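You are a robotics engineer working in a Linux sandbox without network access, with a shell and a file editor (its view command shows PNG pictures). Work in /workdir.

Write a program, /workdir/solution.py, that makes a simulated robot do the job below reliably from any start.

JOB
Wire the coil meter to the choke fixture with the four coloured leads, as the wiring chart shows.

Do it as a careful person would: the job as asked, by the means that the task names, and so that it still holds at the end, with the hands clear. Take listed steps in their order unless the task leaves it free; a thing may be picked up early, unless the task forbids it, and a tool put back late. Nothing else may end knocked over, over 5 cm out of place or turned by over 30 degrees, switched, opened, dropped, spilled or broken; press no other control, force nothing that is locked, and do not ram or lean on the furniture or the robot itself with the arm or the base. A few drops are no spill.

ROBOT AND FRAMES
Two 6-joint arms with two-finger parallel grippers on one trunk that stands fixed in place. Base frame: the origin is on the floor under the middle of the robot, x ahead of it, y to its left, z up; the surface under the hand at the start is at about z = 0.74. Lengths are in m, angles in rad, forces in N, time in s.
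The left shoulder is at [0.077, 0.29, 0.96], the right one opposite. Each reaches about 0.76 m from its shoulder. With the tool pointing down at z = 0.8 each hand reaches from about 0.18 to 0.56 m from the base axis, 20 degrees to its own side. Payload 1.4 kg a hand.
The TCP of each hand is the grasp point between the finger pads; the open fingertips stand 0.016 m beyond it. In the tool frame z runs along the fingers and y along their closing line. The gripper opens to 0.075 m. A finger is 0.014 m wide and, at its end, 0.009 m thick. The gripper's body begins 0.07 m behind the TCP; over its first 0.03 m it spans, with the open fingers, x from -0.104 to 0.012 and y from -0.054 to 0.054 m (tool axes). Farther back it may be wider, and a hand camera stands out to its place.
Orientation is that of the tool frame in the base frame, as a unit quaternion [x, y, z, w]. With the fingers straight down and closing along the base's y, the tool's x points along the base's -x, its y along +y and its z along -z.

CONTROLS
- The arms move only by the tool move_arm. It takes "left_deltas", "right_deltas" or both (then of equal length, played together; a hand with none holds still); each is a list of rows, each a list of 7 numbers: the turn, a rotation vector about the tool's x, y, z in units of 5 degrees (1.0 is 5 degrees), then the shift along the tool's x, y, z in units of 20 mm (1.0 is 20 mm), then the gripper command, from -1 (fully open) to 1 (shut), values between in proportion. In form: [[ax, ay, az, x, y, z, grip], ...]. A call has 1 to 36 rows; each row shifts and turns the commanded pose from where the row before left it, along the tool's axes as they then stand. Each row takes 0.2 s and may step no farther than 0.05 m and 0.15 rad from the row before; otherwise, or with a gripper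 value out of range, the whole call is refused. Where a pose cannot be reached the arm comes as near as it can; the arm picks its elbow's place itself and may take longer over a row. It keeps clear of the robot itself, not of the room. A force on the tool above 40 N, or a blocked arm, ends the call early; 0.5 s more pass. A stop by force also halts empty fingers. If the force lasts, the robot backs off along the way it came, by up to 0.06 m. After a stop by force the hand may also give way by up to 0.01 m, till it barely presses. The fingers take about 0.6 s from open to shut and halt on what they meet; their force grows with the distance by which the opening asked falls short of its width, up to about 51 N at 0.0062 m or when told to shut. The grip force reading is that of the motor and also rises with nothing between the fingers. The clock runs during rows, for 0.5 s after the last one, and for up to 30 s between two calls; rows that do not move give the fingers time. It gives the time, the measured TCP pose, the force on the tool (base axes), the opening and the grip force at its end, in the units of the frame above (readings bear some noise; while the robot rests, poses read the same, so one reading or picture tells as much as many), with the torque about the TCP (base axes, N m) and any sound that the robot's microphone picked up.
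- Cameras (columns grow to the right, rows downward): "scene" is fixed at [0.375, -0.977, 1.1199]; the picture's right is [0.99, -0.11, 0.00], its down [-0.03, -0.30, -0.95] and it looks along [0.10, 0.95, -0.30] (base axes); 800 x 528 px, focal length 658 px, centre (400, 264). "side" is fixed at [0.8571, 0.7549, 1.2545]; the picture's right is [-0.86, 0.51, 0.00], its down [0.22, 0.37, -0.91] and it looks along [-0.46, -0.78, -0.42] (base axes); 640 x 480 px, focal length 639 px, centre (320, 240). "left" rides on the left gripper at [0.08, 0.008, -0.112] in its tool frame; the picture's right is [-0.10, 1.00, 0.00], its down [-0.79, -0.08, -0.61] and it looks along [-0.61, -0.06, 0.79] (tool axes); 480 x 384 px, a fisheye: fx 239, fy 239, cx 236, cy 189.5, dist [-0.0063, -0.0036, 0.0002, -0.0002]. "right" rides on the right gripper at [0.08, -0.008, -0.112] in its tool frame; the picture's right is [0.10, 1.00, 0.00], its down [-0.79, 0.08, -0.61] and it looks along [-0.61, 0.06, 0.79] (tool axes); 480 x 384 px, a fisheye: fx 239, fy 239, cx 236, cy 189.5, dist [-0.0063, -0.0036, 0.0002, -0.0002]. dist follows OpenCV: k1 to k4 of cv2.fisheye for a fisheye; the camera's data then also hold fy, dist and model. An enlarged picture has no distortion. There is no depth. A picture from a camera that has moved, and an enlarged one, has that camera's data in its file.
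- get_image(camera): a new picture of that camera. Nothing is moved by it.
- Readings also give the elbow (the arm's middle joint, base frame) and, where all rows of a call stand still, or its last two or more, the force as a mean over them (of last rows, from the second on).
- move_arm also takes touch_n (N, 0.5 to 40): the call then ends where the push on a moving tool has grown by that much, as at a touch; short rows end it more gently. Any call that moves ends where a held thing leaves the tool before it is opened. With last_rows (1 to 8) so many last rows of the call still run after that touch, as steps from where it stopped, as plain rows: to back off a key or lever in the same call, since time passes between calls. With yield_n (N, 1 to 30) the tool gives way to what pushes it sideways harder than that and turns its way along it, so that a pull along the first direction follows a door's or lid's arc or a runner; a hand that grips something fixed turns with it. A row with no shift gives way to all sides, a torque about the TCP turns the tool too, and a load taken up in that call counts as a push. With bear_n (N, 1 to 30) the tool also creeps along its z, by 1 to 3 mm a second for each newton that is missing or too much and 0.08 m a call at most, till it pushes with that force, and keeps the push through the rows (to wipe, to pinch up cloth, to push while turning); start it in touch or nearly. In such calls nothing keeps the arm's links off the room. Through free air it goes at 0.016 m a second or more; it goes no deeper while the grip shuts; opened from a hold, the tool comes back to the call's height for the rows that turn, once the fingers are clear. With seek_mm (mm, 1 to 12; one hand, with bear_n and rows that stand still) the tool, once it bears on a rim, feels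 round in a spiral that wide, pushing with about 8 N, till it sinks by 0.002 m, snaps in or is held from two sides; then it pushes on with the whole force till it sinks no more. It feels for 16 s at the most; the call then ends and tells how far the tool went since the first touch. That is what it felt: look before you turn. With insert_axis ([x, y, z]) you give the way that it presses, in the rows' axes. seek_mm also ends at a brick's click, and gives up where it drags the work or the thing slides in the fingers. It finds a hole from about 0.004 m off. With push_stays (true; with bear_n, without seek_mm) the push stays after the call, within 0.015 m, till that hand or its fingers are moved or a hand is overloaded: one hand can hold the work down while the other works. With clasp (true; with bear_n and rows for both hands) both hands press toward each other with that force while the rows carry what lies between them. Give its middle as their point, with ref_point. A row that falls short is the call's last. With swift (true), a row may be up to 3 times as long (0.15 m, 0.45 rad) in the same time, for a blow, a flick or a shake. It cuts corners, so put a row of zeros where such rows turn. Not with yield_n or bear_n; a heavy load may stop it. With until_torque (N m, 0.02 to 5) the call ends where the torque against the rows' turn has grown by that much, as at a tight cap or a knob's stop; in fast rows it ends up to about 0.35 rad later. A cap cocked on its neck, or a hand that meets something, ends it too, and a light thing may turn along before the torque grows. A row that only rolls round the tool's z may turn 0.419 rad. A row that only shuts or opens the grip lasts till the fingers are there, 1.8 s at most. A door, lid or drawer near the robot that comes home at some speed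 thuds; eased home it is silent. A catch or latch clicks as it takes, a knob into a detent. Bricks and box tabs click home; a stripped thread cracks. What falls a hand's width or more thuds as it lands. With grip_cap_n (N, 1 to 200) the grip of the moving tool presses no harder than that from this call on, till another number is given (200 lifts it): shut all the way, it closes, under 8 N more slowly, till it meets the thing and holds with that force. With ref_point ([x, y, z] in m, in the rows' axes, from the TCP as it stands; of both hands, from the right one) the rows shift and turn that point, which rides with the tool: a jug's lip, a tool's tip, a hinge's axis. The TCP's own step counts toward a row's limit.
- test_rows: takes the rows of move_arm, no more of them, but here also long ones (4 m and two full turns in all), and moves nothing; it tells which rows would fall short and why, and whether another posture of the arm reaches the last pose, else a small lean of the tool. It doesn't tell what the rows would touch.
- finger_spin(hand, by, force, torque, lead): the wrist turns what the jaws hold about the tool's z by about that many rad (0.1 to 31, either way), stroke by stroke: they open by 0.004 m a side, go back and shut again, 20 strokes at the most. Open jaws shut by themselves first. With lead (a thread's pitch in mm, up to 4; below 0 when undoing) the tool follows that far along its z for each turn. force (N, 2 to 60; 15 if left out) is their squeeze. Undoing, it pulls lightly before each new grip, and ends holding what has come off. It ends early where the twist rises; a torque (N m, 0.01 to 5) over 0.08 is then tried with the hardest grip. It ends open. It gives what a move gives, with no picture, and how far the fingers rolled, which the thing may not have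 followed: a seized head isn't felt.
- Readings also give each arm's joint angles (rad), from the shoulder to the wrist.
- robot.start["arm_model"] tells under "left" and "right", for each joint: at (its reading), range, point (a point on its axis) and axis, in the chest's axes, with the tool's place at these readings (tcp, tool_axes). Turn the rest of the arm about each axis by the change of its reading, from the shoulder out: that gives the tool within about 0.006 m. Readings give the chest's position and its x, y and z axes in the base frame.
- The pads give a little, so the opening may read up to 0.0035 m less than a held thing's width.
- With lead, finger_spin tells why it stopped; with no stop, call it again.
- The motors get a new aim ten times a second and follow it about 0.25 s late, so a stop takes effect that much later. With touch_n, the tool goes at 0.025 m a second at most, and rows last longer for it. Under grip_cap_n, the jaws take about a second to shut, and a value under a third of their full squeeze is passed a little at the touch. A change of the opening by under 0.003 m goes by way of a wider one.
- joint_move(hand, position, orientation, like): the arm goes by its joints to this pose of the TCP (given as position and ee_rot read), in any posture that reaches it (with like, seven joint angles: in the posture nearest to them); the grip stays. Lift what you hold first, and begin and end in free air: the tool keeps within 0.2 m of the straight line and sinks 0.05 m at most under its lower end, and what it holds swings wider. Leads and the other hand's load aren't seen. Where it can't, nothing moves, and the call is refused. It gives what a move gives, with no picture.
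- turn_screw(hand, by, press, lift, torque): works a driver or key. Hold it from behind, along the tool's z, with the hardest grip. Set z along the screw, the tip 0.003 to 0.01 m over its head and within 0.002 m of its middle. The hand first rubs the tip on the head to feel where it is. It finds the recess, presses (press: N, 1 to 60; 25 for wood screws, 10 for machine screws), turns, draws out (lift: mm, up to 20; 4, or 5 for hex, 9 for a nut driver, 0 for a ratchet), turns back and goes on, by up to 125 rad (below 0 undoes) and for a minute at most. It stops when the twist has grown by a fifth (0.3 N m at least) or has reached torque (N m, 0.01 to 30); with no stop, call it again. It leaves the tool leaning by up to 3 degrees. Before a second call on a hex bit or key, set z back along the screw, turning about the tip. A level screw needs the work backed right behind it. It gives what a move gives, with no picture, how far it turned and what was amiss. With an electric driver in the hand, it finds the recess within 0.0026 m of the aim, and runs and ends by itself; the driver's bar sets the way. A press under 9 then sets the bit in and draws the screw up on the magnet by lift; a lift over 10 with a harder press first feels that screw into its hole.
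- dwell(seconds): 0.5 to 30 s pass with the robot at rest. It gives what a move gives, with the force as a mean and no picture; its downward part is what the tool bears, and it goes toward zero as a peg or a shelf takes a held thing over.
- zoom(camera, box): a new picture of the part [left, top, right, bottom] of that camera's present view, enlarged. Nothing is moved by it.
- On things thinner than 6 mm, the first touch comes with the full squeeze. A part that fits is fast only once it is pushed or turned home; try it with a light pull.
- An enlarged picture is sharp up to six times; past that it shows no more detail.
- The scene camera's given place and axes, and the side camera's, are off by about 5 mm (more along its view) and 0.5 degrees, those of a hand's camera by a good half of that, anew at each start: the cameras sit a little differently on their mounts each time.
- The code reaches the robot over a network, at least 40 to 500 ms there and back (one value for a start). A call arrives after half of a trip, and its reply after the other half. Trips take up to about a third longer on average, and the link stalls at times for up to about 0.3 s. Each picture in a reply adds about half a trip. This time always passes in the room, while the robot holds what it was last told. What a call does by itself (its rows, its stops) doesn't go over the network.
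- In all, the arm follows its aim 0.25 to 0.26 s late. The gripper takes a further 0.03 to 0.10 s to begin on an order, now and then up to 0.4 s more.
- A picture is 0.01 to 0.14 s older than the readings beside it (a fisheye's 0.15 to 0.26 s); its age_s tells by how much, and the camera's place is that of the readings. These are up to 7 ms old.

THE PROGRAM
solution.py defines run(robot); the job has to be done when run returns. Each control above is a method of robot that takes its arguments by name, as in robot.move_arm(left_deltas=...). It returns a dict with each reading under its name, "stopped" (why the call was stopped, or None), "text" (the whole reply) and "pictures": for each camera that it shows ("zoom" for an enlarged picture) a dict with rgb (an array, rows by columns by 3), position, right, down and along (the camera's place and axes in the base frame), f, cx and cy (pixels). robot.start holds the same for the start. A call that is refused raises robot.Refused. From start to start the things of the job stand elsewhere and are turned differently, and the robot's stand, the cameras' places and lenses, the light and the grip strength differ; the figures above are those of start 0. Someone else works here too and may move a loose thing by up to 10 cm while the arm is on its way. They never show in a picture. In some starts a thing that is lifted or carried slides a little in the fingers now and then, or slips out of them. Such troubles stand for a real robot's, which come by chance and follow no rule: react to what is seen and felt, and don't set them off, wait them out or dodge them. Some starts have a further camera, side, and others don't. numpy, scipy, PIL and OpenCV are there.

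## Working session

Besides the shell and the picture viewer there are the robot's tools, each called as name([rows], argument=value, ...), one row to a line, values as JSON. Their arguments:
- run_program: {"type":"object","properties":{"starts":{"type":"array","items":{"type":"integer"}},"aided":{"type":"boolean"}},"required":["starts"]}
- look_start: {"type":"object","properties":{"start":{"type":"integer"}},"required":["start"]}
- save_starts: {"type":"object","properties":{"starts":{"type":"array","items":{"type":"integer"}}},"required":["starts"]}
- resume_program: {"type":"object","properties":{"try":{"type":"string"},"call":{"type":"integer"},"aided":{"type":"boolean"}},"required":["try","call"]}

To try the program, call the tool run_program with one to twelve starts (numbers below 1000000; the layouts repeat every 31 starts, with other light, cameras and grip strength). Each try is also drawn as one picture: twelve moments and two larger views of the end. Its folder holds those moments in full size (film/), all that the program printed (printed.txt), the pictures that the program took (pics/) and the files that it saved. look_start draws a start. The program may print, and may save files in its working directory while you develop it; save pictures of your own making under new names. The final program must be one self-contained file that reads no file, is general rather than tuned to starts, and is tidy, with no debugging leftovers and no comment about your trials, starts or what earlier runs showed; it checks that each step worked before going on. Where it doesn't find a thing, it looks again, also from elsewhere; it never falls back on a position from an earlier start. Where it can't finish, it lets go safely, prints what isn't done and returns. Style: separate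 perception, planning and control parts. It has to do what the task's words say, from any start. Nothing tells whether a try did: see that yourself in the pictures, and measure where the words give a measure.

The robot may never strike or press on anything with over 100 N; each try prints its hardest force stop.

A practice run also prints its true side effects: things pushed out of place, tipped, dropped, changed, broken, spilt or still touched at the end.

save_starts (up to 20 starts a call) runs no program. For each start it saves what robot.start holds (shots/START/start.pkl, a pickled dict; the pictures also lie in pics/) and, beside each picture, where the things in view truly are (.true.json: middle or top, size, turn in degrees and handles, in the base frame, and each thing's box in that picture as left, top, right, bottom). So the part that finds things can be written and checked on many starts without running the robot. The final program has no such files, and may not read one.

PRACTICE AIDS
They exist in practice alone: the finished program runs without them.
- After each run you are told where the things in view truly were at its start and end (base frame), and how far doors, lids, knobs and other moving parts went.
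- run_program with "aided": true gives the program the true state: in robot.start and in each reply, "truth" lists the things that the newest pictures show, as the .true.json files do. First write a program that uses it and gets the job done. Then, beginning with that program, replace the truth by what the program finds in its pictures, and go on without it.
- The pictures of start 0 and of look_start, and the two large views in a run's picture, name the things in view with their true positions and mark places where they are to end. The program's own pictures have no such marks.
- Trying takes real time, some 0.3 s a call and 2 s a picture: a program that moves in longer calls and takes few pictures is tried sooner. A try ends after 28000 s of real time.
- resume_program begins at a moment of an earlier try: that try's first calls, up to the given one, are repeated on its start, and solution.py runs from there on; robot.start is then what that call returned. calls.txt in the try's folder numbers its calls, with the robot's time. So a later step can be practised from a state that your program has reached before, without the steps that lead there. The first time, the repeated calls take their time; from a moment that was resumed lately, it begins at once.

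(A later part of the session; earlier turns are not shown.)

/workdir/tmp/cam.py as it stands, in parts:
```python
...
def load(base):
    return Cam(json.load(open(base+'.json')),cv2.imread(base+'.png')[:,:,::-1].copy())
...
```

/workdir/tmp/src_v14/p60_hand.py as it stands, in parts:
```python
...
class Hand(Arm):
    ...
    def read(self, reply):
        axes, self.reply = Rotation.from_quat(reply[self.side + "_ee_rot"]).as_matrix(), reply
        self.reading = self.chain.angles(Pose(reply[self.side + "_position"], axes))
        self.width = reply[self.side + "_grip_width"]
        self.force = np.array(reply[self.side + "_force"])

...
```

run_program(starts=[179,180,181,182,183,184,185,186,187,188,190,199], aided=false)

```text
start 179: the program ran to its end; ended at 1038 s after 637 calls; force stops 0; side effects: none; picture: runs/045_start179/film.png
truly, at the start (base frame, m): red lead middle [0.48, -0.052, 0.743]; red plug middle [0.326, -0.047, 0.746], turned -84.0 degrees; red plug middle [0.331, -0.09, 0.746], turned -84.0 degrees; yellow lead middle [0.596, 0.418, 0.743]; yellow plug middle [0.491, 0.531, 0.746], turned -129.0 degrees; yellow plug middle [0.464, 0.497, 0.746], turned -129.0 degrees; blue lead middle [0.479, 0.301, 0.769]; blue plug middle [0.349, 0.353, 0.746], turned -104.0 degrees; blue plug middle [0.338, 0.311, 0.746], turned -104.0 degrees; green lead middle [0.464, -0.113, 0.743]; green plug middle [0.325, -0.18, 0.746], turned -56.0 degrees; green plug middle [0.35, -0.216, 0.746], turned -56.0 degrees; coil meter middle [0.538, 0.215, 0.794], turned -90.0 degrees; choke fixture middle [0.544, -0.023, 0.773], turned -100.0 degrees
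truly, at the end (base frame, m): red lead middle [0.58, 0.153, 0.855]; red plug middle [0.519, 0.015, 0.786], turned -47.0 degrees; red plug middle [0.503, 0.287, 0.8], turned -14.0 degrees; yellow lead middle [0.599, 0.148, 0.845]; yellow plug middle [0.524, 0.05, 0.786], turned -169.0 degrees; yellow plug middle [0.503, 0.251, 0.8], turned -100.0 degrees; blue lead middle [0.574, 0.087, 0.842]; blue plug middle [0.503, 0.179, 0.8], turned -61.0 degrees; blue plug middle [0.509, -0.056, 0.786], turned 63.0 degrees; green lead middle [0.569, 0.022, 0.827]; green plug middle [0.504, -0.092, 0.786], turned 108.0 degrees; green plug middle [0.503, 0.143, 0.8], turned -104.0 degrees

start 180: the program ran to its end; ended at 839 s after 550 calls; force stops 0; side effects: none; picture: runs/045_start180/film.png
truly, at the start (base frame, m): red lead middle [0.48, -0.287, 0.743]; red plug middle [0.332, -0.243, 0.746], turned -102.0 degrees; red plug middle [0.326, -0.285, 0.746], turned -99.0 degrees; yellow lead middle [0.487, 0.407, 0.743]; yellow plug middle [0.333, 0.42, 0.746], turned -87.0 degrees; yellow plug middle [0.336, 0.376, 0.746], turned -87.0 degrees; blue lead middle [0.5, 0.26, 0.743]; blue plug middle [0.346, 0.274, 0.746], turned -87.0 degrees; blue plug middle [0.349, 0.23, 0.746], turned -87.0 degrees; green lead middle [0.519, -0.314, 0.745]; green plug middle [0.38, -0.39, 0.746], turned -60.0 degrees; green plug middle [0.41, -0.411, 0.746], turned -64.0 degrees; choke fixture middle [0.51, -0.13, 0.771], turned -110.0 degrees; coil meter middle [0.537, 0.115, 0.794], turned -90.0 degrees
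truly, at the end (base frame, m): red lead middle [0.539, 0.031, 0.844]; red plug middle [0.49, -0.084, 0.786], turned 138.0 degrees; red plug middle [0.503, 0.187, 0.8], turned 54.0 degrees; yellow lead middle [0.591, 0.044, 0.839]; yellow plug middle [0.502, -0.05, 0.786], turned -171.0 degrees; yellow plug middle [0.503, 0.151, 0.8], turned -103.0 degrees; blue lead middle [0.557, -0.047, 0.835]; blue plug middle [0.503, 0.079, 0.801], turned -95.0 degrees; blue plug middle [0.466, -0.152, 0.786], turned -42.0 degrees; green lead middle [0.535, -0.058, 0.81]; green plug middle [0.453, -0.186, 0.786], turned -79.0 degrees; green plug middle [0.503, 0.043, 0.8], turned -8.0 degrees

start 181: the program ran to its end; ended at 959 s after 582 calls; force stops 0; side effects: none; picture: runs/045_start181/film.png
truly, at the start (base frame, m): red lead middle [0.552, -0.426, 0.743]; red plug middle [0.422, -0.333, 0.746], turned -117.0 degrees; red plug middle [0.412, -0.377, 0.746], turned -118.0 degrees; yellow lead middle [0.523, 0.296, 0.743]; yellow plug middle [0.381, 0.358, 0.746], turned -105.0 degrees; yellow plug middle [0.37, 0.315, 0.746], turned -105.0 degrees; blue lead middle [0.625, 0.209, 0.743]; blue plug middle [0.476, 0.251, 0.746], turned -97.0 degrees; blue plug middle [0.47, 0.208, 0.746], turned -97.0 degrees; green lead middle [0.59, -0.509, 0.743]; green plug middle [0.466, -0.453, 0.746], turned -99.0 degrees; green plug middle [0.425, -0.482, 0.746], turned -104.0 degrees; coil meter middle [0.537, 0.065, 0.794], turned -90.0 degrees; choke fixture middle [0.55, -0.178, 0.771], turned -99.0 degrees
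truly, at the end (base frame, m): red lead middle [0.574, -0.038, 0.833]; red plug middle [0.521, -0.137, 0.786], turned 133.0 degrees; red plug middle [0.503, 0.137, 0.8], turned -111.0 degrees; yellow lead middle [0.602, 0.005, 0.846]; yellow plug middle [0.527, -0.101, 0.786], turned -178.0 degrees; yellow plug middle [0.503, 0.101, 0.8], turned -111.0 degrees; blue lead middle [0.58, -0.082, 0.848]; blue plug middle [0.503, 0.029, 0.8], turned -87.0 degrees; blue plug middle [0.51, -0.208, 0.786], turned -12.0 degrees; green lead middle [0.589, -0.111, 0.821]; green plug middle [0.504, -0.243, 0.786], turned -102.0 degrees; green plug middle [0.503, -0.007, 0.8], turned -66.0 degrees

start 182: the program ran to its end; ended at 662 s after 410 calls; force stops 0; side effects: none; picture: runs/045_start182/film.png
truly, at the start (base frame, m): red lead middle [0.477, -0.264, 0.743]; red plug middle [0.355, -0.17, 0.746], turned -120.0 degrees; red plug middle [0.333, -0.208, 0.746], turned -120.0 degrees; yellow lead middle [0.444, 0.446, 0.743]; yellow plug middle [0.306, 0.494, 0.746], turned -115.0 degrees; yellow plug middle [0.287, 0.454, 0.746], turned -115.0 degrees; blue lead middle [0.565, 0.393, 0.743]; blue plug middle [0.411, 0.381, 0.746], turned -78.0 degrees; blue plug middle [0.421, 0.338, 0.746], turned -78.0 degrees; green lead middle [0.488, -0.403, 0.743]; green plug middle [0.34, -0.36, 0.746], turned -98.0 degrees; green plug middle [0.334, -0.403, 0.746], turned -98.0 degrees; choke fixture middle [0.477, -0.07, 0.771], turned -85.0 degrees; coil meter middle [0.487, 0.165, 0.794], turned -90.0 degrees; wiring chart middle [0.74, -0.13, 0.873], turned -88.0 degrees
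truly, at the end (base frame, m): red lead middle [0.513, 0.096, 0.85]; red plug middle [0.453, 0.237, 0.8], turned -178.0 degrees; red plug middle [0.439, -0.037, 0.786], turned -74.0 degrees; yellow lead middle [0.431, 0.159, 0.803]; yellow plug middle [0.436, -0.001, 0.786], turned -106.0 degrees; yellow plug middle [0.453, 0.201, 0.8], turned -95.0 degrees; blue lead middle [0.523, 0.006, 0.816]; blue plug middle [0.446, -0.109, 0.786], turned -159.0 degrees; blue plug middle [0.453, 0.129, 0.8], turned -110.0 degrees; green lead middle [0.525, -0.015, 0.805]; green plug middle [0.449, -0.145, 0.786], turned -82.0 degrees; green plug middle [0.453, 0.093, 0.8], turned 65.0 degrees

start 183: the program ran to its end; ended at 755 s after 502 calls; force stops 0; side effects: none; picture: runs/045_start183/film.png
truly, at the start (base frame, m): red lead middle [0.485, -0.228, 0.743]; red plug middle [0.358, -0.134, 0.746], turned -120.0 degrees; red plug middle [0.348, -0.172, 0.746], turned -122.0 degrees; yellow lead middle [0.567, 0.572, 0.743]; yellow plug middle [0.416, 0.541, 0.746], turned -72.0 degrees; yellow plug middle [0.43, 0.5, 0.746], turned -71.0 degrees; blue lead middle [0.486, 0.345, 0.743]; blue plug middle [0.341, 0.36, 0.746], turned -105.0 degrees; blue plug middle [0.33, 0.318, 0.746], turned -105.0 degrees; green lead middle [0.441, -0.284, 0.743]; green plug middle [0.298, -0.231, 0.746], turned -107.0 degrees; green plug middle [0.286, -0.273, 0.746], turned -104.0 degrees; coil meter middle [0.487, 0.215, 0.794], turned -90.0 degrees; choke fixture middle [0.504, -0.024, 0.771], turned -96.0 degrees
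truly, at the end (base frame, m): red lead middle [0.501, 0.127, 0.836]; red plug middle [0.474, 0.015, 0.786], turned 129.0 degrees; red plug middle [0.453, 0.287, 0.8], turned 144.0 degrees; yellow lead middle [0.554, 0.155, 0.832]; yellow plug middle [0.478, 0.051, 0.786], turned -169.0 degrees; yellow plug middle [0.453, 0.251, 0.8], turned -93.0 degrees; blue lead middle [0.529, 0.068, 0.824]; blue plug middle [0.453, 0.179, 0.8], turned -103.0 degrees; blue plug middle [0.467, -0.056, 0.786], turned -78.0 degrees; green lead middle [0.524, 0.038, 0.818]; green plug middle [0.462, -0.092, 0.786], turned -69.0 degrees; green plug middle [0.453, 0.143, 0.8], turned -87.0 degrees; coil meter middle [0.487, 0.215, 0.794], turned -90.0 degrees

start 184: the program ran to its end; ended at 894 s after 528 calls; force stops 0; side effects: none; picture: runs/045_start184/film.png
truly, at the start (base frame, m): red lead middle [0.499, -0.155, 0.743]; red plug middle [0.346, -0.131, 0.746], turned -91.0 degrees; red plug middle [0.346, -0.175, 0.746], turned -91.0 degrees; yellow lead middle [0.548, 0.343, 0.743]; yellow plug middle [0.415, 0.394, 0.746], turned -122.0 degrees; yellow plug middle [0.392, 0.356, 0.746], turned -122.0 degrees; blue lead middle [0.64, 0.317, 0.743]; blue plug middle [0.483, 0.308, 0.746], turned -65.0 degrees; blue plug middle [0.502, 0.269, 0.746], turned -65.0 degrees; green lead middle [0.546, -0.488, 0.743]; green plug middle [0.414, -0.409, 0.746], turned -113.0 degrees; green plug middle [0.397, -0.449, 0.746], turned -113.0 degrees; coil meter middle [0.537, 0.115, 0.794], turned -90.0 degrees; choke fixture middle [0.532, -0.111, 0.772], turned -88.0 degrees
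truly, at the end (base frame, m): red lead middle [0.583, 0.041, 0.827]; red plug middle [0.5, -0.081, 0.786], turned 142.0 degrees; red plug middle [0.503, 0.187, 0.8], turned 125.0 degrees; yellow lead middle [0.578, 0.03, 0.85]; yellow plug middle [0.496, -0.045, 0.786], turned -135.0 degrees; yellow plug middle [0.503, 0.151, 0.8], turned -109.0 degrees; blue lead middle [0.587, -0.027, 0.85]; blue plug middle [0.507, -0.153, 0.786], turned -136.0 degrees; blue plug middle [0.503, 0.079, 0.8], turned -91.0 degrees; green lead middle [0.576, -0.06, 0.822]; green plug middle [0.511, -0.188, 0.786], turned -85.0 degrees; green plug middle [0.503, 0.043, 0.8], turned -43.0 degrees

start 185: the program ran to its end; ended at 709 s after 402 calls; force stops 0; side effects: none; picture: runs/045_start185/film.png
truly, at the start (base frame, m): red lead middle [0.555, -0.3, 0.743]; red plug middle [0.402, -0.293, 0.746], turned -77.0 degrees; red plug middle [0.406, -0.338, 0.746], turned -85.0 degrees; yellow lead middle [0.528, 0.379, 0.743]; yellow plug middle [0.385, 0.435, 0.746], turned -103.0 degrees; yellow plug middle [0.375, 0.393, 0.746], turned -103.0 degrees; blue lead middle [0.457, 0.237, 0.743]; blue plug middle [0.328, 0.28, 0.746], turned -127.0 degrees; blue plug middle [0.301, 0.245, 0.746], turned -127.0 degrees; green lead middle [0.443, -0.333, 0.743]; green plug middle [0.29, -0.356, 0.746], turned -73.0 degrees; green plug middle [0.305, -0.398, 0.746], turned -73.0 degrees; choke fixture middle [0.477, -0.124, 0.771], turned -103.0 degrees; coil meter middle [0.488, 0.115, 0.794], turned -90.0 degrees
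truly, at the end (base frame, m): red lead middle [0.52, 0.033, 0.847]; red plug middle [0.452, -0.081, 0.786], turned -78.0 degrees; red plug middle [0.453, 0.187, 0.8], turned -43.0 degrees; yellow lead middle [0.546, 0.05, 0.844]; yellow plug middle [0.46, -0.046, 0.786], turned -171.0 degrees; yellow plug middle [0.453, 0.151, 0.8], turned -92.0 degrees; blue lead middle [0.438, 0.027, 0.811]; blue plug middle [0.436, -0.151, 0.786], turned -124.0 degrees; blue plug middle [0.453, 0.079, 0.8], turned -111.0 degrees; green lead middle [0.53, -0.063, 0.833]; green plug middle [0.427, -0.187, 0.786], turned -96.0 degrees; green plug middle [0.453, 0.043, 0.8], turned -24.0 degrees

start 186: the program ran to its end; ended at 722 s after 419 calls; force stops 0; side effects: none; picture: runs/045_start186/film.png
truly, at the start (base frame, m): red lead middle [0.575, -0.437, 0.743]; red plug middle [0.453, -0.343, 0.746], turned -119.0 degrees; red plug middle [0.431, -0.381, 0.746], turned -119.0 degrees; yellow lead middle [0.461, 0.307, 0.743]; yellow plug middle [0.329, 0.387, 0.746], turned -113.0 degrees; yellow plug middle [0.312, 0.347, 0.746], turned -113.0 degrees; blue lead middle [0.432, 0.202, 0.743]; blue plug middle [0.282, 0.206, 0.746], turned -93.0 degrees; blue plug middle [0.28, 0.162, 0.746], turned -93.0 degrees; green lead middle [0.425, -0.363, 0.745]; green plug middle [0.274, -0.381, 0.746], turned -75.0 degrees; green plug middle [0.285, -0.424, 0.746], turned -75.0 degrees; choke fixture middle [0.437, -0.172, 0.771], turned -101.0 degrees; coil meter middle [0.487, 0.065, 0.794], turned -90.0 degrees
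truly, at the end (base frame, m): red lead middle [0.509, -0.018, 0.837]; red plug middle [0.411, -0.13, 0.786], turned -97.0 degrees; red plug middle [0.453, 0.137, 0.8], turned -56.0 degrees; yellow lead middle [0.523, -0.015, 0.847]; yellow plug middle [0.418, -0.094, 0.786], turned -173.0 degrees; yellow plug middle [0.453, 0.101, 0.8], turned -98.0 degrees; blue lead middle [0.482, -0.073, 0.848]; blue plug middle [0.453, 0.029, 0.8], turned -111.0 degrees; blue plug middle [0.397, -0.2, 0.786], turned -61.0 degrees; green lead middle [0.483, -0.119, 0.823]; green plug middle [0.39, -0.235, 0.786], turned -77.0 degrees; green plug middle [0.453, -0.007, 0.801], turned -53.0 degrees; choke fixture middle [0.437, -0.172, 0.771], turned -101.0 degrees

start 187: the program ran to its end; ended at 1252 s after 678 calls; force stops 0; side effects: none; picture: runs/045_start187/film.png
truly, at the start (base frame, m): red lead middle [0.541, -0.327, 0.743]; red plug middle [0.385, -0.308, 0.746], turned -77.0 degrees; red plug middle [0.396, -0.351, 0.746], turned -77.0 degrees; yellow lead middle [0.566, 0.347, 0.743]; yellow plug middle [0.425, 0.414, 0.746], turned -101.0 degrees; yellow plug middle [0.417, 0.37, 0.746], turned -101.0 degrees; blue lead middle [0.551, 0.16, 0.743]; blue plug middle [0.429, 0.255, 0.746], turned -120.0 degrees; blue plug middle [0.407, 0.216, 0.746], turned -120.0 degrees; green lead middle [0.456, -0.467, 0.743]; green plug middle [0.305, -0.439, 0.746], turned -92.0 degrees; green plug middle [0.303, -0.482, 0.746], turned -92.0 degrees; choke fixture middle [0.429, -0.162, 0.771], turned -96.0 degrees; coil meter middle [0.487, 0.065, 0.794], turned -90.0 degrees; wiring chart middle [0.724, -0.178, 0.873], turned -80.0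 degrees
truly, at the end (base frame, m): red lead middle [0.48, -0.008, 0.848]; red plug middle [0.398, -0.122, 0.786], turned -88.0 degrees; red plug middle [0.407, 0.142, 0.8], turned -31.0 degrees; yellow lead middle [0.499, 0.005, 0.848]; yellow plug middle [0.402, -0.086, 0.786], turned -163.0 degrees; yellow plug middle [0.416, 0.107, 0.8], turned -77.0 degrees; blue lead middle [0.396, -0.037, 0.805]; blue plug middle [0.39, -0.194, 0.786], turned -172.0 degrees; blue plug middle [0.436, 0.038, 0.8], turned -154.0 degrees; green lead middle [0.473, -0.109, 0.848]; green plug middle [0.387, -0.229, 0.786], turned -95.0 degrees; green plug middle [0.445, 0.004, 0.8], turned 55.0 degrees; choke fixture middle [0.429, -0.162, 0.771], turned -96.0 degrees

start 188: the program ran to its end; ended at 1979 s after 1074 calls; force stops 0; side effects: cm red lead is still touched; picture: runs/045_start188/film.png
truly, at the start (base frame, m): red lead middle [0.395, -0.213, 0.743]; red plug middle [0.262, -0.137, 0.746], turned -95.0 degrees; red plug middle [0.258, -0.181, 0.746], turned -95.0 degrees; yellow lead middle [0.459, 0.512, 0.743]; yellow plug middle [0.306, 0.493, 0.746], turned -75.0 degrees; yellow plug middle [0.318, 0.45, 0.746], turned -75.0 degrees; blue lead middle [0.415, 0.35, 0.743]; blue plug middle [0.262, 0.367, 0.746], turned -88.0 degrees; blue plug middle [0.263, 0.323, 0.746], turned -88.0 degrees; green lead middle [0.489, -0.43, 0.743]; green plug middle [0.345, -0.374, 0.746], turned -103.0 degrees; green plug middle [0.335, -0.417, 0.746], turned -103.0 degrees; choke fixture middle [0.395, -0.07, 0.771], turned -91.0 degrees; coil meter middle [0.437, 0.165, 0.794], turned -90.0 degrees
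truly, at the end (base frame, m): red lead middle [0.055, -0.12, 0.152]; red plug middle [0.055, -0.15, 0.052], turned -67.0 degrees; red plug middle [0.137, -0.138, 0.055], turned 81.0 degrees; yellow lead middle [0.467, 0.081, 0.848]; yellow plug middle [0.361, 0.002, 0.786], turned 179.0 degrees; yellow plug middle [0.403, 0.201, 0.8], turned -102.0 degrees; blue lead middle [0.461, -0.005, 0.834]; blue plug middle [0.36, -0.106, 0.786], turned 170.0 degrees; blue plug middle [0.403, 0.129, 0.8], turned -104.0 degrees; green lead middle [0.451, -0.023, 0.797]; green plug middle [0.359, -0.142, 0.786], turned -56.0 degrees; green plug middle [0.403, 0.093, 0.8], turned -25.0 degrees; coil meter middle [0.437, 0.165, 0.794], turned -90.0 degrees
Not done: the red lead is not home in socket 2 of the fixture.
Not done: the red lead is not home in socket A of the meter.

start 190: the program ran to its end; ended at 999 s after 555 calls; force stops 0; side effects: none; picture: runs/045_start190/film.png
truly, at the start (base frame, m): red lead middle [0.477, -0.286, 0.743]; red plug middle [0.328, -0.325, 0.746], turned -67.0 degrees; red plug middle [0.345, -0.366, 0.746], turned -67.0 degrees; yellow lead middle [0.489, 0.323, 0.743]; yellow plug middle [0.346, 0.381, 0.746], turned -104.0 degrees; yellow plug middle [0.336, 0.338, 0.746], turned -104.0 degrees; blue lead middle [0.524, 0.211, 0.743]; blue plug middle [0.379, 0.182, 0.746], turned -84.0 degrees; blue plug middle [0.384, 0.138, 0.746], turned -84.0 degrees; green lead middle [0.563, -0.447, 0.743]; green plug middle [0.412, -0.477, 0.746], turned -71.0 degrees; green plug middle [0.427, -0.519, 0.746], turned -70.0 degrees; coil meter middle [0.538, 0.065, 0.794], turned -90.0 degrees; choke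 fixture middle [0.512, -0.173, 0.772], turned -115.0 degrees
truly, at the end (base frame, m): red lead middle [0.548, -0.019, 0.802]; red plug middle [0.503, 0.137, 0.8], turned -169.0 degrees; red plug middle [0.477, -0.122, 0.786], turned -140.0 degrees; yellow lead middle [0.594, -0.003, 0.841]; yellow plug middle [0.503, -0.096, 0.786], turned 172.0 degrees; yellow plug middle [0.503, 0.101, 0.8], turned -108.0 degrees; blue lead middle [0.541, -0.088, 0.836]; blue plug middle [0.503, 0.029, 0.8], turned -95.0 degrees; blue plug middle [0.427, -0.173, 0.786], turned -84.0 degrees; green lead middle [0.521, -0.123, 0.798]; green plug middle [0.402, -0.199, 0.786], turned -121.0 degrees; green plug middle [0.503, -0.007, 0.8], turned 36.0 degrees

start 199: the program ran to its end; ended at 929 s after 546 calls; force stops 0; side effects: none; picture: runs/045_start199/film.png
truly, at the start (base frame, m): red lead middle [0.57, -0.467, 0.743]; red plug middle [0.432, -0.397, 0.746], turned -109.0 degrees; red plug middle [0.42, -0.44, 0.746], turned -106.0 degrees; yellow lead middle [0.571, 0.3, 0.743]; yellow plug middle [0.444, 0.391, 0.746], turned -109.0 degrees; yellow plug middle [0.43, 0.35, 0.746], turned -109.0 degrees; blue lead middle [0.45, 0.123, 0.743]; blue plug middle [0.301, 0.081, 0.746], turned -66.0 degrees; blue plug middle [0.319, 0.041, 0.746], turned -66.0 degrees; green lead middle [0.565, -0.531, 0.743]; green plug middle [0.417, -0.494, 0.746], turned -97.0 degrees; green plug middle [0.411, -0.537, 0.746], turned -96.0 degrees; choke fixture middle [0.43, -0.216, 0.771], turned -90.0 degrees; coil meter middle [0.488, 0.015, 0.794], turned -90.0 degrees
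truly, at the end (base frame, m): red lead middle [0.504, -0.064, 0.847]; red plug middle [0.487, 0.103, 0.8], turned 171.0 degrees; red plug middle [0.395, -0.18, 0.786], turned 129.0 degrees; yellow lead middle [0.515, -0.065, 0.848]; yellow plug middle [0.395, -0.144, 0.786], turned -163.0 degrees; yellow plug middle [0.479, 0.067, 0.8], turned -102.0 degrees; blue lead middle [0.456, -0.078, 0.831]; blue plug middle [0.465, -0.003, 0.8], turned 62.0 degrees; blue plug middle [0.396, -0.252, 0.786], turned 78.0 degrees; green lead middle [0.495, -0.172, 0.828]; green plug middle [0.396, -0.288, 0.786], turned -78.0 degrees; green plug middle [0.458, -0.038, 0.8], turned -52.0 degrees; choke fixture middle [0.43, -0.216, 0.771], turned -90.0 degrees
```

View /workdir/runs/045_start188/film.png

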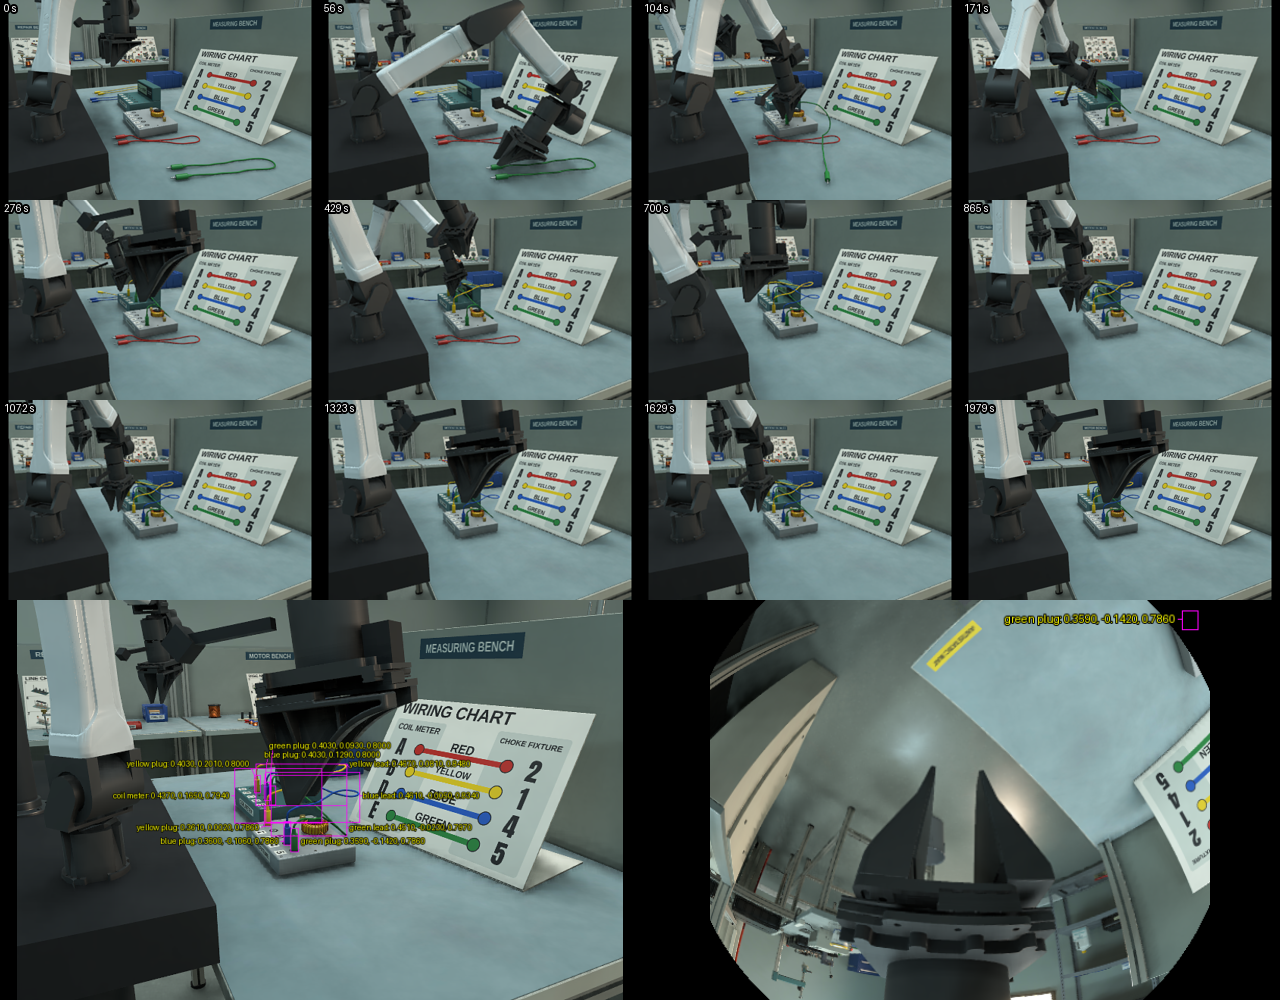

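```bash
cd /workdir; for d in runs/045_*; do echo "$d thud:$(grep -ci thud $d/calls.txt) left:$(grep -ci 'left the\|slip' $d/calls.txt) $(cat $d/printed.txt | head -2)"; done; head -c 1500 runs/045_start188/calls.txt; echo; grep -n -i 'thud\|left the\|slip\|sound' runs/045_*/calls.txt | cut -c1-260 | head -20; ls runs/045_start188; ls runs/045_start188/pics | wc -l
```

```text
runs/045_start179 thud:0 left:0 
runs/045_start180 thud:0 left:0 
runs/045_start181 thud:0 left:0 
runs/045_start182 thud:0 left:0 
runs/045_start183 thud:0 left:0 
runs/045_start184 thud:0 left:0 
runs/045_start185 thud:0 left:0 
runs/045_start186 thud:0 left:0 
runs/045_start187 thud:0 left:0 
runs/045_start188 thud:0 left:0 Not done: the red lead is not home in socket 2 of the fixture.
Not done: the red lead is not home in socket A of the meter.
runs/045_start190 thud:0 left:0 
runs/045_start199 thud:0 left:0 
1 0.2 s zoom
2 1.0 s get_image
3 2.5 s zoom
4 3.5 s zoom
5 4.2 s get_image
6 5.8 s zoom
7 10.5 s move_arm
8 13.3 s move_arm
9 13.5 s zoom
10 17.1 s move_arm
11 17.4 s zoom
12 21.4 s move_arm
13 21.6 s get_image
14 24.3 s move_arm
15 24.6 s get_image
16 28.0 s move_arm
17 33.6 s move_arm
18 33.9 s zoom
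19 37.8 s move_arm
20 38.0 s zoom
21 42.0 s move_arm
22 42.2 s get_image
23 45.3 s move_arm
24 45.5 s get_image
25 48.9 s move_arm
26 49.1 s get_image
27 50.2 s zoom
28 53.6 s move_arm
29 53.8 s zoom
30 55.5 s move_arm
31 55.8 s zoom
32 57.7 s move_arm
33 57.9 s zoom
34 59.5 s move_arm
35 61.3 s move_arm
36 63.0 s move_arm
37 64.8 s move_arm
38 66.6 s move_arm
39 68.3 s move_arm
40 70.1 s move_arm
41 72.0 s move_arm
42 74.0 s move_arm
43 77.8 s move_arm
44 78.0 s zoom
45 78.8 s zoom
46 81.9 s move_arm
47 82.2 s zoom
48 82.9 s zoom
49 86.2 s move_arm
50 86.4 s zoom
51 87.2 s zoom
52 90.2 s move_arm
53 90.5 s zoom
54 91.3 s zoom
55 96.9 s move_arm
56 97.2 s zoom
57 97.9 s zoom
58 100.1 s move_arm
59 103.5 s move_arm
60 103.7 s zoom
61 105.5 s move_arm
62 110.7 s move_arm
63 111.8 s move_arm
64 112.1 s zoom
65 114.6 s move_arm
66 118.4 s move_arm
67 122.0 s move_arm
68 122.2 s get_image
69 123.2 s zoom
70 127.4 s move_arm
71 127.7 s zoom
72 129.4 s move_arm
73 129.6 s zoom
74 131.5 s move_arm
75 131.8 s zoom
76 133.3 s move_arm
77 135.1 s move_arm
78 136.9 s move_arm
79 138.8 s move_arm
80 140.8 s move_arm
81 142.6 s move_arm
82 144.3 s move_arm
83 146.1 s move_arm
84 147.8 s move_
calls.txt
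film
film.png
pics
printed.txt
solution.py
910
```

```bash
cd /workdir; ls runs/045_start188/pics | head -5; awk '$2>440 && $2<720' runs/045_start188/calls.txt | awk '{printf "%s:%s:%s ", $1,int($2),substr($4,1,1)}'; echo; ls runs/045_start188/pics | grep -v json | sed -n '95,190p' | tr '\n' ' '
```

```text
000_left.json
000_left.png
000_right.json
000_right.png
000_scene.json
256:442:m 257:443:m 258:443:z 259:446:m 260:450:m 261:453:m 262:454:g 263:454:z 264:458:m 265:458:z 266:460:m 267:460:z 268:462:m 269:462:z 270:464:m 271:466:m 272:467:m 273:469:m 274:471:m 275:473:m 276:474:m 277:476:m 278:478:m 279:480:m 280:481:m 281:484:m 282:487:m 283:488:z 284:488:z 285:491:m 286:491:z 287:492:z 288:495:m 289:495:z 290:495:z 291:498:m 292:499:z 293:499:z 294:502:m 295:502:z 296:503:z 297:508:m 298:509:z 299:509:z 300:511:m 301:515:m 302:515:z 303:517:m 304:517:z 305:519:m 306:519:z 307:521:m 308:527:m 309:528:m 310:528:z 311:530:m 312:536:m 313:539:m 314:539:g 315:540:z 316:546:m 317:554:m 318:556:m 319:556:z 320:558:m 321:558:z 322:560:m 323:560:z 324:562:m 325:563:m 326:566:m 327:568:m 328:570:m 329:572:m 330:573:m 331:575:m 332:576:m 333:583:m 334:588:m 335:588:g 336:591:m 337:591:g 338:594:m 339:594:g 340:596:m 341:596:g 342:599:m 343:603:m 344:603:g 345:605:m 346:606:g 347:610:m 348:613:m 349:613:g 350:616:m 351:620:m 352:620:g 353:624:m 354:624:g 355:627:m 356:627:g 357:630:m 358:630:g 359:633:m 360:637:m 361:637:g 362:639:m 363:639:g 364:642:m 365:642:g 366:644:m 367:645:g 368:647:m 369:648:g 370:650:m 371:650:g 372:653:m 373:657:m 374:657:g 375:659:m 376:659:g 377:664:m 378:666:m 379:667:g 380:670:m 381:674:m 382:674:g 383:678:m 384:678:g 385:680:m 386:681:g 387:684:m 388:684:g 389:687:m 390:691:m 391:692:g 392:694:m 393:694:g 394:697:m 395:697:g 396:699:m 397:700:g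 398:703:m 399:707:m 400:707:g 401:709:m 402:709:g 403:714:m 404:716:m 405:717:g 
1126_left.png 1128_left.png 1130_left.png 1133_right.png 1135_right.png 1138_zoom.png 113_zoom.png 1141_zoom.png 114_zoom.png 117_zoom.png 118_zoom.png 120_zoom.png 121_zoom.png 124_zoom.png 125_zoom.png 127_zoom.png 128_zoom.png 132_zoom.png 134_zoom.png 139_zoom.png 144_left.png 145_zoom.png 147_zoom.png 149_zoom.png 151_zoom.png 164_zoom.png 165_zoom.png 167_zoom.png 168_zoom.png 170_zoom.png 172_zoom.png 174_zoom.png 175_zoom.png 177_zoom.png 178_zoom.png 182_zoom.png 186_zoom.png 191_left.png 192_zoom.png 194_zoom.png 196_zoom.png 198_zoom.png 213_zoom.png 214_zoom.png 216_zoom.png 217_zoom.png 219_zoom.png 220_zoom.png 223_zoom.png 224_zoom.png 227_zoom.png 229_zoom.png 234_zoom.png 238_left.png 239_zoom.png 241_zoom.png 243_zoom.png 246_zoom.png 257_zoom.png 258_zoom.png 260_zoom.png 261_zoom.png 263_zoom.png 264_zoom.png 266_zoom.png 267_zoom.png 269_zoom.png 270_zoom.png 273_zoom.png 274_zoom.png 276_zoom.png 277_zoom.png 279_zoom.png 280_zoom.png 286_zoom.png 287_zoom.png 291_zoom.png 293_zoom.png 298_zoom.png 303_left.png 304_zoom.png 306_zoom.png 308_zoom.png 310_zoom.png 325_zoom.png 326_zoom.png 328_zoom.png 329_zoom.png 331_zoom.png 332_zoom.png 334_zoom.png 335_zoom.png 337_zoom.png 338_zoom.png 341_zoom.png 342_zoom.png 
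```

```bash
cd /workdir; python - <<'E'
import glob,os,json
from PIL import Image,ImageDraw
fs=sorted((f for f in glob.glob('runs/045_start188/pics/*.png') if not os.path.basename(f).startswith('000')),key=lambda f:int(os.path.basename(f).split('_')[0]))
calls=[l.split() for l in open('runs/045_start188/calls.txt')]
pc=[c for c in calls if c[3] in('zoom','get_image')]
print(len(fs),len(pc))
sel=[(f,c) for f,c in zip(fs,pc) if 314<=int(c[0])<=349]
out=Image.new('RGB',(4*480,3*400))
for k,(f,c) in enumerate(sel[:12]):
    im=Image.open(f).convert('RGB').resize((480,400)); ImageDraw.Draw(im).text((5,5),os.path.basename(f)+' call '+c[0]+' '+c[1],fill='yellow')
    out.paste(im,((k%4)*480,(k//4)*400)); print(f,c,json.load(open(f[:-3]+'json')).get('position'))
out.save('tmp/a.png')
E
```

```text
451 451
runs/045_start188/pics/358_right.png ['314', '539.9', 's', 'get_image'] [0.18, -0.1838, 0.9457]
runs/045_start188/pics/359_zoom.png ['315', '540.7', 's', 'zoom'] [0.18, -0.1838, 0.9457]
runs/045_start188/pics/363_zoom.png ['319', '556.3', 's', 'zoom'] [0.3682, -0.1303, 0.8941]
runs/045_start188/pics/365_zoom.png ['321', '558.4', 's', 'zoom'] [0.3684, -0.1346, 0.8661]
runs/045_start188/pics/367_zoom.png ['323', '560.5', 's', 'zoom'] [0.3685, -0.136, 0.8526]
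runs/045_start188/pics/380_right.png ['335', '588.7', 's', 'get_image'] [0.198, -0.1816, 0.94]
runs/045_start188/pics/382_right.png ['337', '591.5', 's', 'get_image'] [0.1639, -0.2158, 0.9441]
runs/045_start188/pics/384_right.png ['339', '594.3', 's', 'get_image'] [0.1457, -0.3274, 1.0376]
runs/045_start188/pics/387_right.png ['341', '596.5', 's', 'get_image'] [0.1117, -0.3293, 1.0599]
runs/045_start188/pics/390_left.png ['344', '603.7', 's', 'get_image'] [0.1618, 0.1042, 1.0323]
runs/045_start188/pics/392_left.png ['346', '606.0', 's', 'get_image'] [0.1228, 0.0967, 1.0567]
runs/045_start188/pics/395_right.png ['349', '613.4', 's', 'get_image'] [0.2581, -0.333, 1.0399]
```

View /workdir/tmp/a.png

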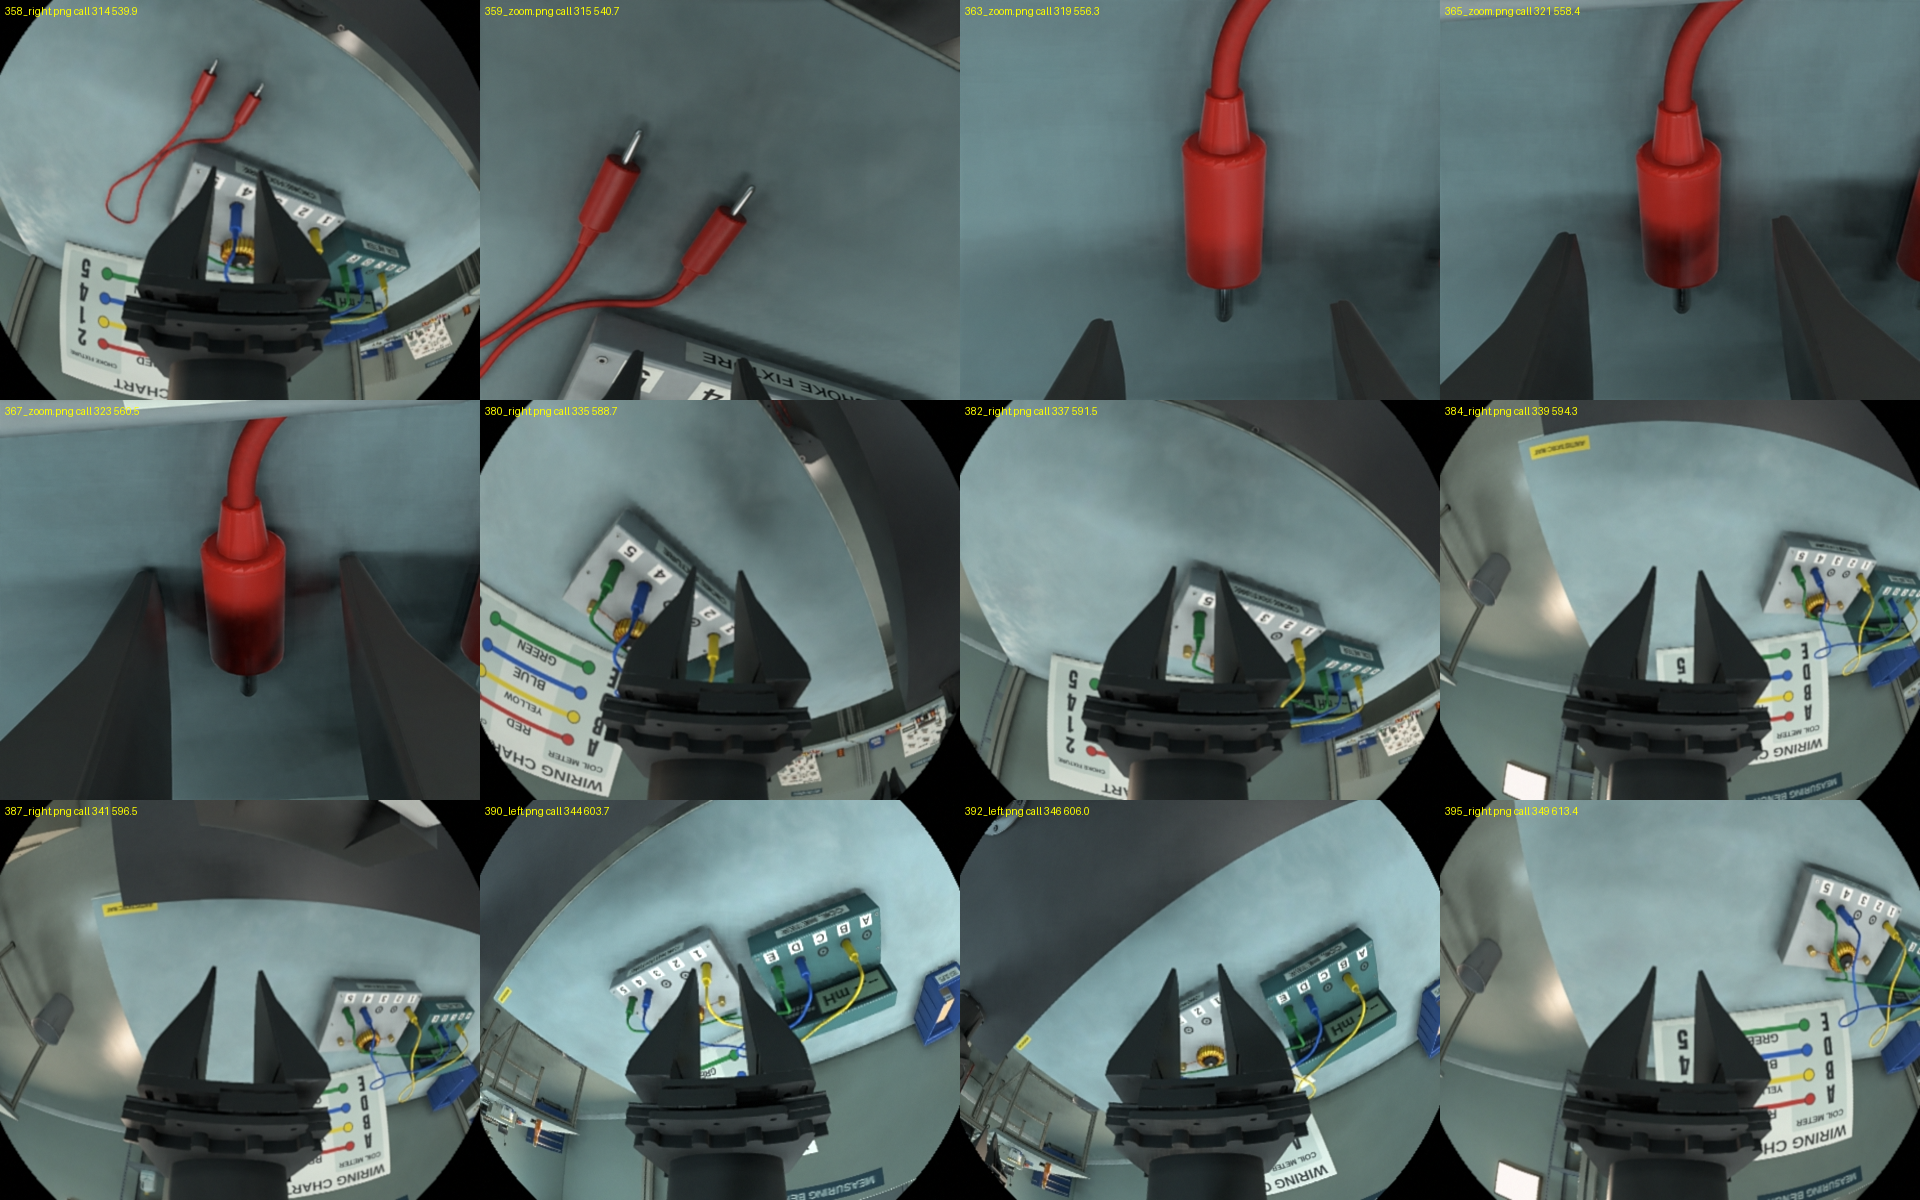

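```bash
cd /workdir; for d in runs/*_start{2,33,64,95,126,157}; do [ -f $d/log.txt ] && { echo == $d; grep 'caught\|PICK red\|noticed red\|END red' $d/log.txt | cut -c1-230 | tail -14; }; done 2>/dev/null | tail -60
python - <<'E'
import glob,re,numpy as np
rows=[]
for d in sorted(glob.glob('/workdir/runs/03[468]_*')):
    try: L=open(d+'/log.txt').read().split('\n')
    except: continue
    front=None;mx=None
    for l in L:
        if ' observe ' in l and ' meter ' in l and front is None: mx=float(re.findall(r'\[([^\]]*)\]',l)[-1].split()[0])
        if ' caught ' in l and front is None: front=mx-0.221
        if ' PICK ' in l:
            m=re.search(r'\(\[([^\]]*)\] (\S+)\)',l)
            if m and front:
                s=[float(x) for x in m.group(1).split()]
                p=[float(x) for x in re.findall(r'\[([^\]]*)\]',l)[0].split()]
                rows.append((s[0]-front,p[0]-front,d.split('/')[-1],'rev' in l,'regrip' in l))
a=np.array([r[0] for r in rows]); print(len(a),np.histogram(a,[0,.05,.065,.08,.1,.15,.4]))
for r in rows:
    if r[0]<0.07: print(np.round(r[:2],3),*r[2:])
E
```

```text
#1400 1403s PICK red meter (right [0.259 -0.132 0.744] (0.000 False) ([0.270 -0.227 0.746] 165.0)) (([0.262 -0.137 0.746] -95.0 90) ([0.258 -0.181 0.746] -95.0 90))
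#1422 1425s noticed red (([0.258 -0.135 0.746] 180.0) ([0.256 -0.174 0.746] 172.5))
#1423 1425s PICK red meter (right [0.259 -0.132 0.745] (0.000 False) ([0.270 -0.227 0.746] 165.0)) (([0.262 -0.137 0.746] -95.0 90) ([0.258 -0.181 0.746] -95.0 90))
#1445 1447s noticed red (([0.259 -0.131 0.746] 172.5) ([0.256 -0.175 0.746] 172.5))
#1446 1447s PICK red meter (right [0.259 -0.132 0.745] (0.000 False) ([0.270 -0.227 0.746] 165.0)) (([0.262 -0.137 0.746] -95.0 90) ([0.258 -0.181 0.746] -95.0 90))
#1468 1470s noticed red (([0.258 -0.131 0.746] 172.5) ([0.256 -0.175 0.746] 172.5))
#1469 1470s PICK red meter (right [0.259 -0.132 0.744] (0.000 False) ([0.270 -0.227 0.746] 165.0)) (([0.262 -0.137 0.746] -95.0 90) ([0.258 -0.181 0.746] -95.0 90))
#1491 1491s noticed red (([0.259 -0.131 0.746] 172.5) ([0.256 -0.178 0.746] 180.0))
#1492 1491s PICK red meter (right [0.259 -0.132 0.745] (0.000 False) ([0.270 -0.227 0.746] 165.0)) (([0.262 -0.137 0.746] -95.0 90) ([0.258 -0.181 0.746] -95.0 90))
== runs/013_start2
#20 36s noticed red (([0.253 -0.140 0.746] 172.5) ([0.252 -0.184 0.746] 172.5))
#22 40s noticed red (([0.267 -0.192 0.746] 172.5))
#39 70s noticed red (([0.253 -0.181 0.746] 180.0) ([0.257 -0.138 0.746] 180.0))
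#60 107s noticed red (([0.255 -0.138 0.746] 180.0) ([0.252 -0.180 0.746] 180.0))
#173 303s noticed red (([0.255 -0.135 0.746] 180.0))
== runs/017_start2
#482 758s noticed red (([0.262 -0.143 0.745] -173.2))
#483 758s PICK red meter left [0.262 -0.143 0.745] (0.209 True) False ([0.230 -0.047 0.746] -105.0) (([0.252 -0.148 0.747] -84.0 90) ([0.361 -0.034 0.786] -77.0 1))
#506 810s noticed red (([0.250 -0.032 0.745] -161.5))
#507 810s PICK red meter left [0.250 -0.032 0.745] (0.209 True) False ([0.245 0.073 0.746] -105.0) (([0.242 -0.041 0.748] -154.0 84) ([0.361 -0.034 0.786] -77.0 1))
#528 848s noticed red (([0.250 -0.033 0.746] -161.9))
#529 848s PICK red meter left [0.249 -0.033 0.746] (0.419 True) False ([0.245 0.073 0.746] -105.0) (([0.242 -0.041 0.748] -154.0 84) ([0.361 -0.034 0.786] -77.0 1))
#550 891s noticed red (([0.258 -0.028 0.746] -156.3))
#551 891s PICK red meter left [0.257 -0.028 0.746] (0.000 False) True ([0.230 0.043 0.746] -120.0) (([0.251 -0.036 0.747] -70.0 90) ([0.360 -0.034 0.786] -77.0 1))
#561 918s noticed red (([0.265 -0.028 0.746] -156.0))
#562 918s PICK red meter left [0.264 -0.028 0.745] (0.209 True) False ([0.245 0.073 0.746] -105.0) (([0.258 -0.037 0.747] -71.0 90) ([0.361 -0.034 0.786] -77.0 1))
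#583 962s noticed red (([0.264 0.071 0.745] 167.5))
#584 962s PICK red meter left [0.263 0.071 0.745] (0.000 False) True ([0.230 0.103 0.746] -120.0) (([0.257 0.067 0.747] 76.0 90) ([0.361 -0.034 0.786] -77.0 0))
#606 989s noticed red (([0.265 0.056 0.746] 172.9))
#607 989s PICK red meter left [0.265 0.056 0.746] (0.000 False) True ([0.230 0.073 0.746] -120.0) (([0.260 0.053 0.747] 82.0 90) ([0.361 -0.034 0.786] -77.0 0))
== runs/025_start2
#316 548s END red fixture 2
#316 548s PICK red left [0.265 -0.130 0.745] (0.209 True 0.000) False ([0.245 0.063 0.746] -105.0) (([0.262 -0.137 0.747] -95.0 90) ([0.258 -0.181 0.747] -95.0 90))
#341 597s noticed red (([0.239 0.069 0.746] -135.0))
#343 597s END red fixture 1
#343 597s PICK red left [0.239 0.069 0.746] (-0.559 False 0.000) False None (([0.234 0.063 0.747] -46.0 90) ([0.285 -0.208 0.750] -60.0 70))
#380 667s noticed red (([0.318 -0.203 0.745] -137.1))
#381 667s END red meter 1
#381 667s PICK red right [0.318 -0.204 0.745] (0.209 False 0.000) True ([0.320 -0.207 0.746] 165.0) (([0.360 -0.034 0.786] -117.0 0) ([0.311 -0.215 0.752] -39.0 66))
#402 700s noticed red (([0.328 -0.208 0.747] -157.3))
#403 700s END red meter 1
#403 700s PICK red right [0.328 -0.208 0.746] (0.000 False 0.000) True ([0.335 -0.207 0.746] 165.0) (([0.361 -0.034 0.786] -117.0 0) ([0.320 -0.217 0.750] -69.0 70))
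#464 802s noticed red (([0.342 -0.200 0.746] 171.4))
#465 802s END red meter 1
#465 802s PICK red right [0.341 -0.200 0.746] (-0.559 False 0.000) False None (([0.361 -0.034 0.786] -117.0 0) ([0.336 -0.203 0.747] -98.0 89))
== runs/038_start157
#288 464s END red fixture 2 2
#288 464s PICK red left [0.267 -0.131 0.746] 176.3 24 rev  ([0.247 -0.228 0.746] -120.0) ()
#307 508s noticed red (([0.257 -0.178 0.745] 178.3) ([0.247 -0.223 0.745] -127.4))
#308 508s END red fixture 2 2
#308 508s PICK red right [0.247 -0.223 0.744] -127.5 -12   None ()
#355 582s noticed red (([0.228 -0.177 0.746] -166.0))
#356 582s END red meter 1 1
#356 582s PICK red left [0.227 -0.177 0.746] -165.7 24 rev  ([0.262 0.042 0.746] -120.0) ()
#367 614s END red meter 1 1
#369 620s noticed red (([0.229 -0.177 0.746] -165.8))
#369 620s PICK red left [0.290 -0.165 0.747] -176.3 0 rev  ([0.314 0.102 0.746] -150.0) ()
#390 658s noticed red (([0.261 0.048 0.746] -166.8))
#391 658s END red meter 1 1
#391 658s PICK red left [0.261 0.048 0.747] -167.2 -12   None ()
147 (array([ 5, 11, 16, 37, 52, 26]), array([0.   , 0.05 , 0.065, 0.08 , 0.1  , 0.15 , 0.4  ]))
[0.047 0.055] 034_start107 False False
[0.06  0.107] 034_start108 False False
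[0.06  0.105] 034_start108 False False
[0.054 0.184] 034_start117 False False
[0.068 0.105] 034_start94 False False
[0.056 0.1  ] 034_start97 False True
[0.055 0.101] 036_start127 False False
[0.07  0.095] 036_start127 False True
[0.07  0.073] 036_start128 False True
[0.055 0.098] 036_start128 False True
[0.041 0.152] 036_start131 False False
[0.046 0.159] 036_start148 False False
[0.068 0.064] 036_start153 False False
[0.059 0.079] 038_start157 True False
[0.06  0.227] 038_start158 False False
[0.06  0.108] 038_start158 False False
[0.06  0.074] 038_start158 False True
[0.053 0.099] 038_start159 False True
[0.047 0.118] 038_start161 False False
[0.038 0.146] 038_start162 False False
```

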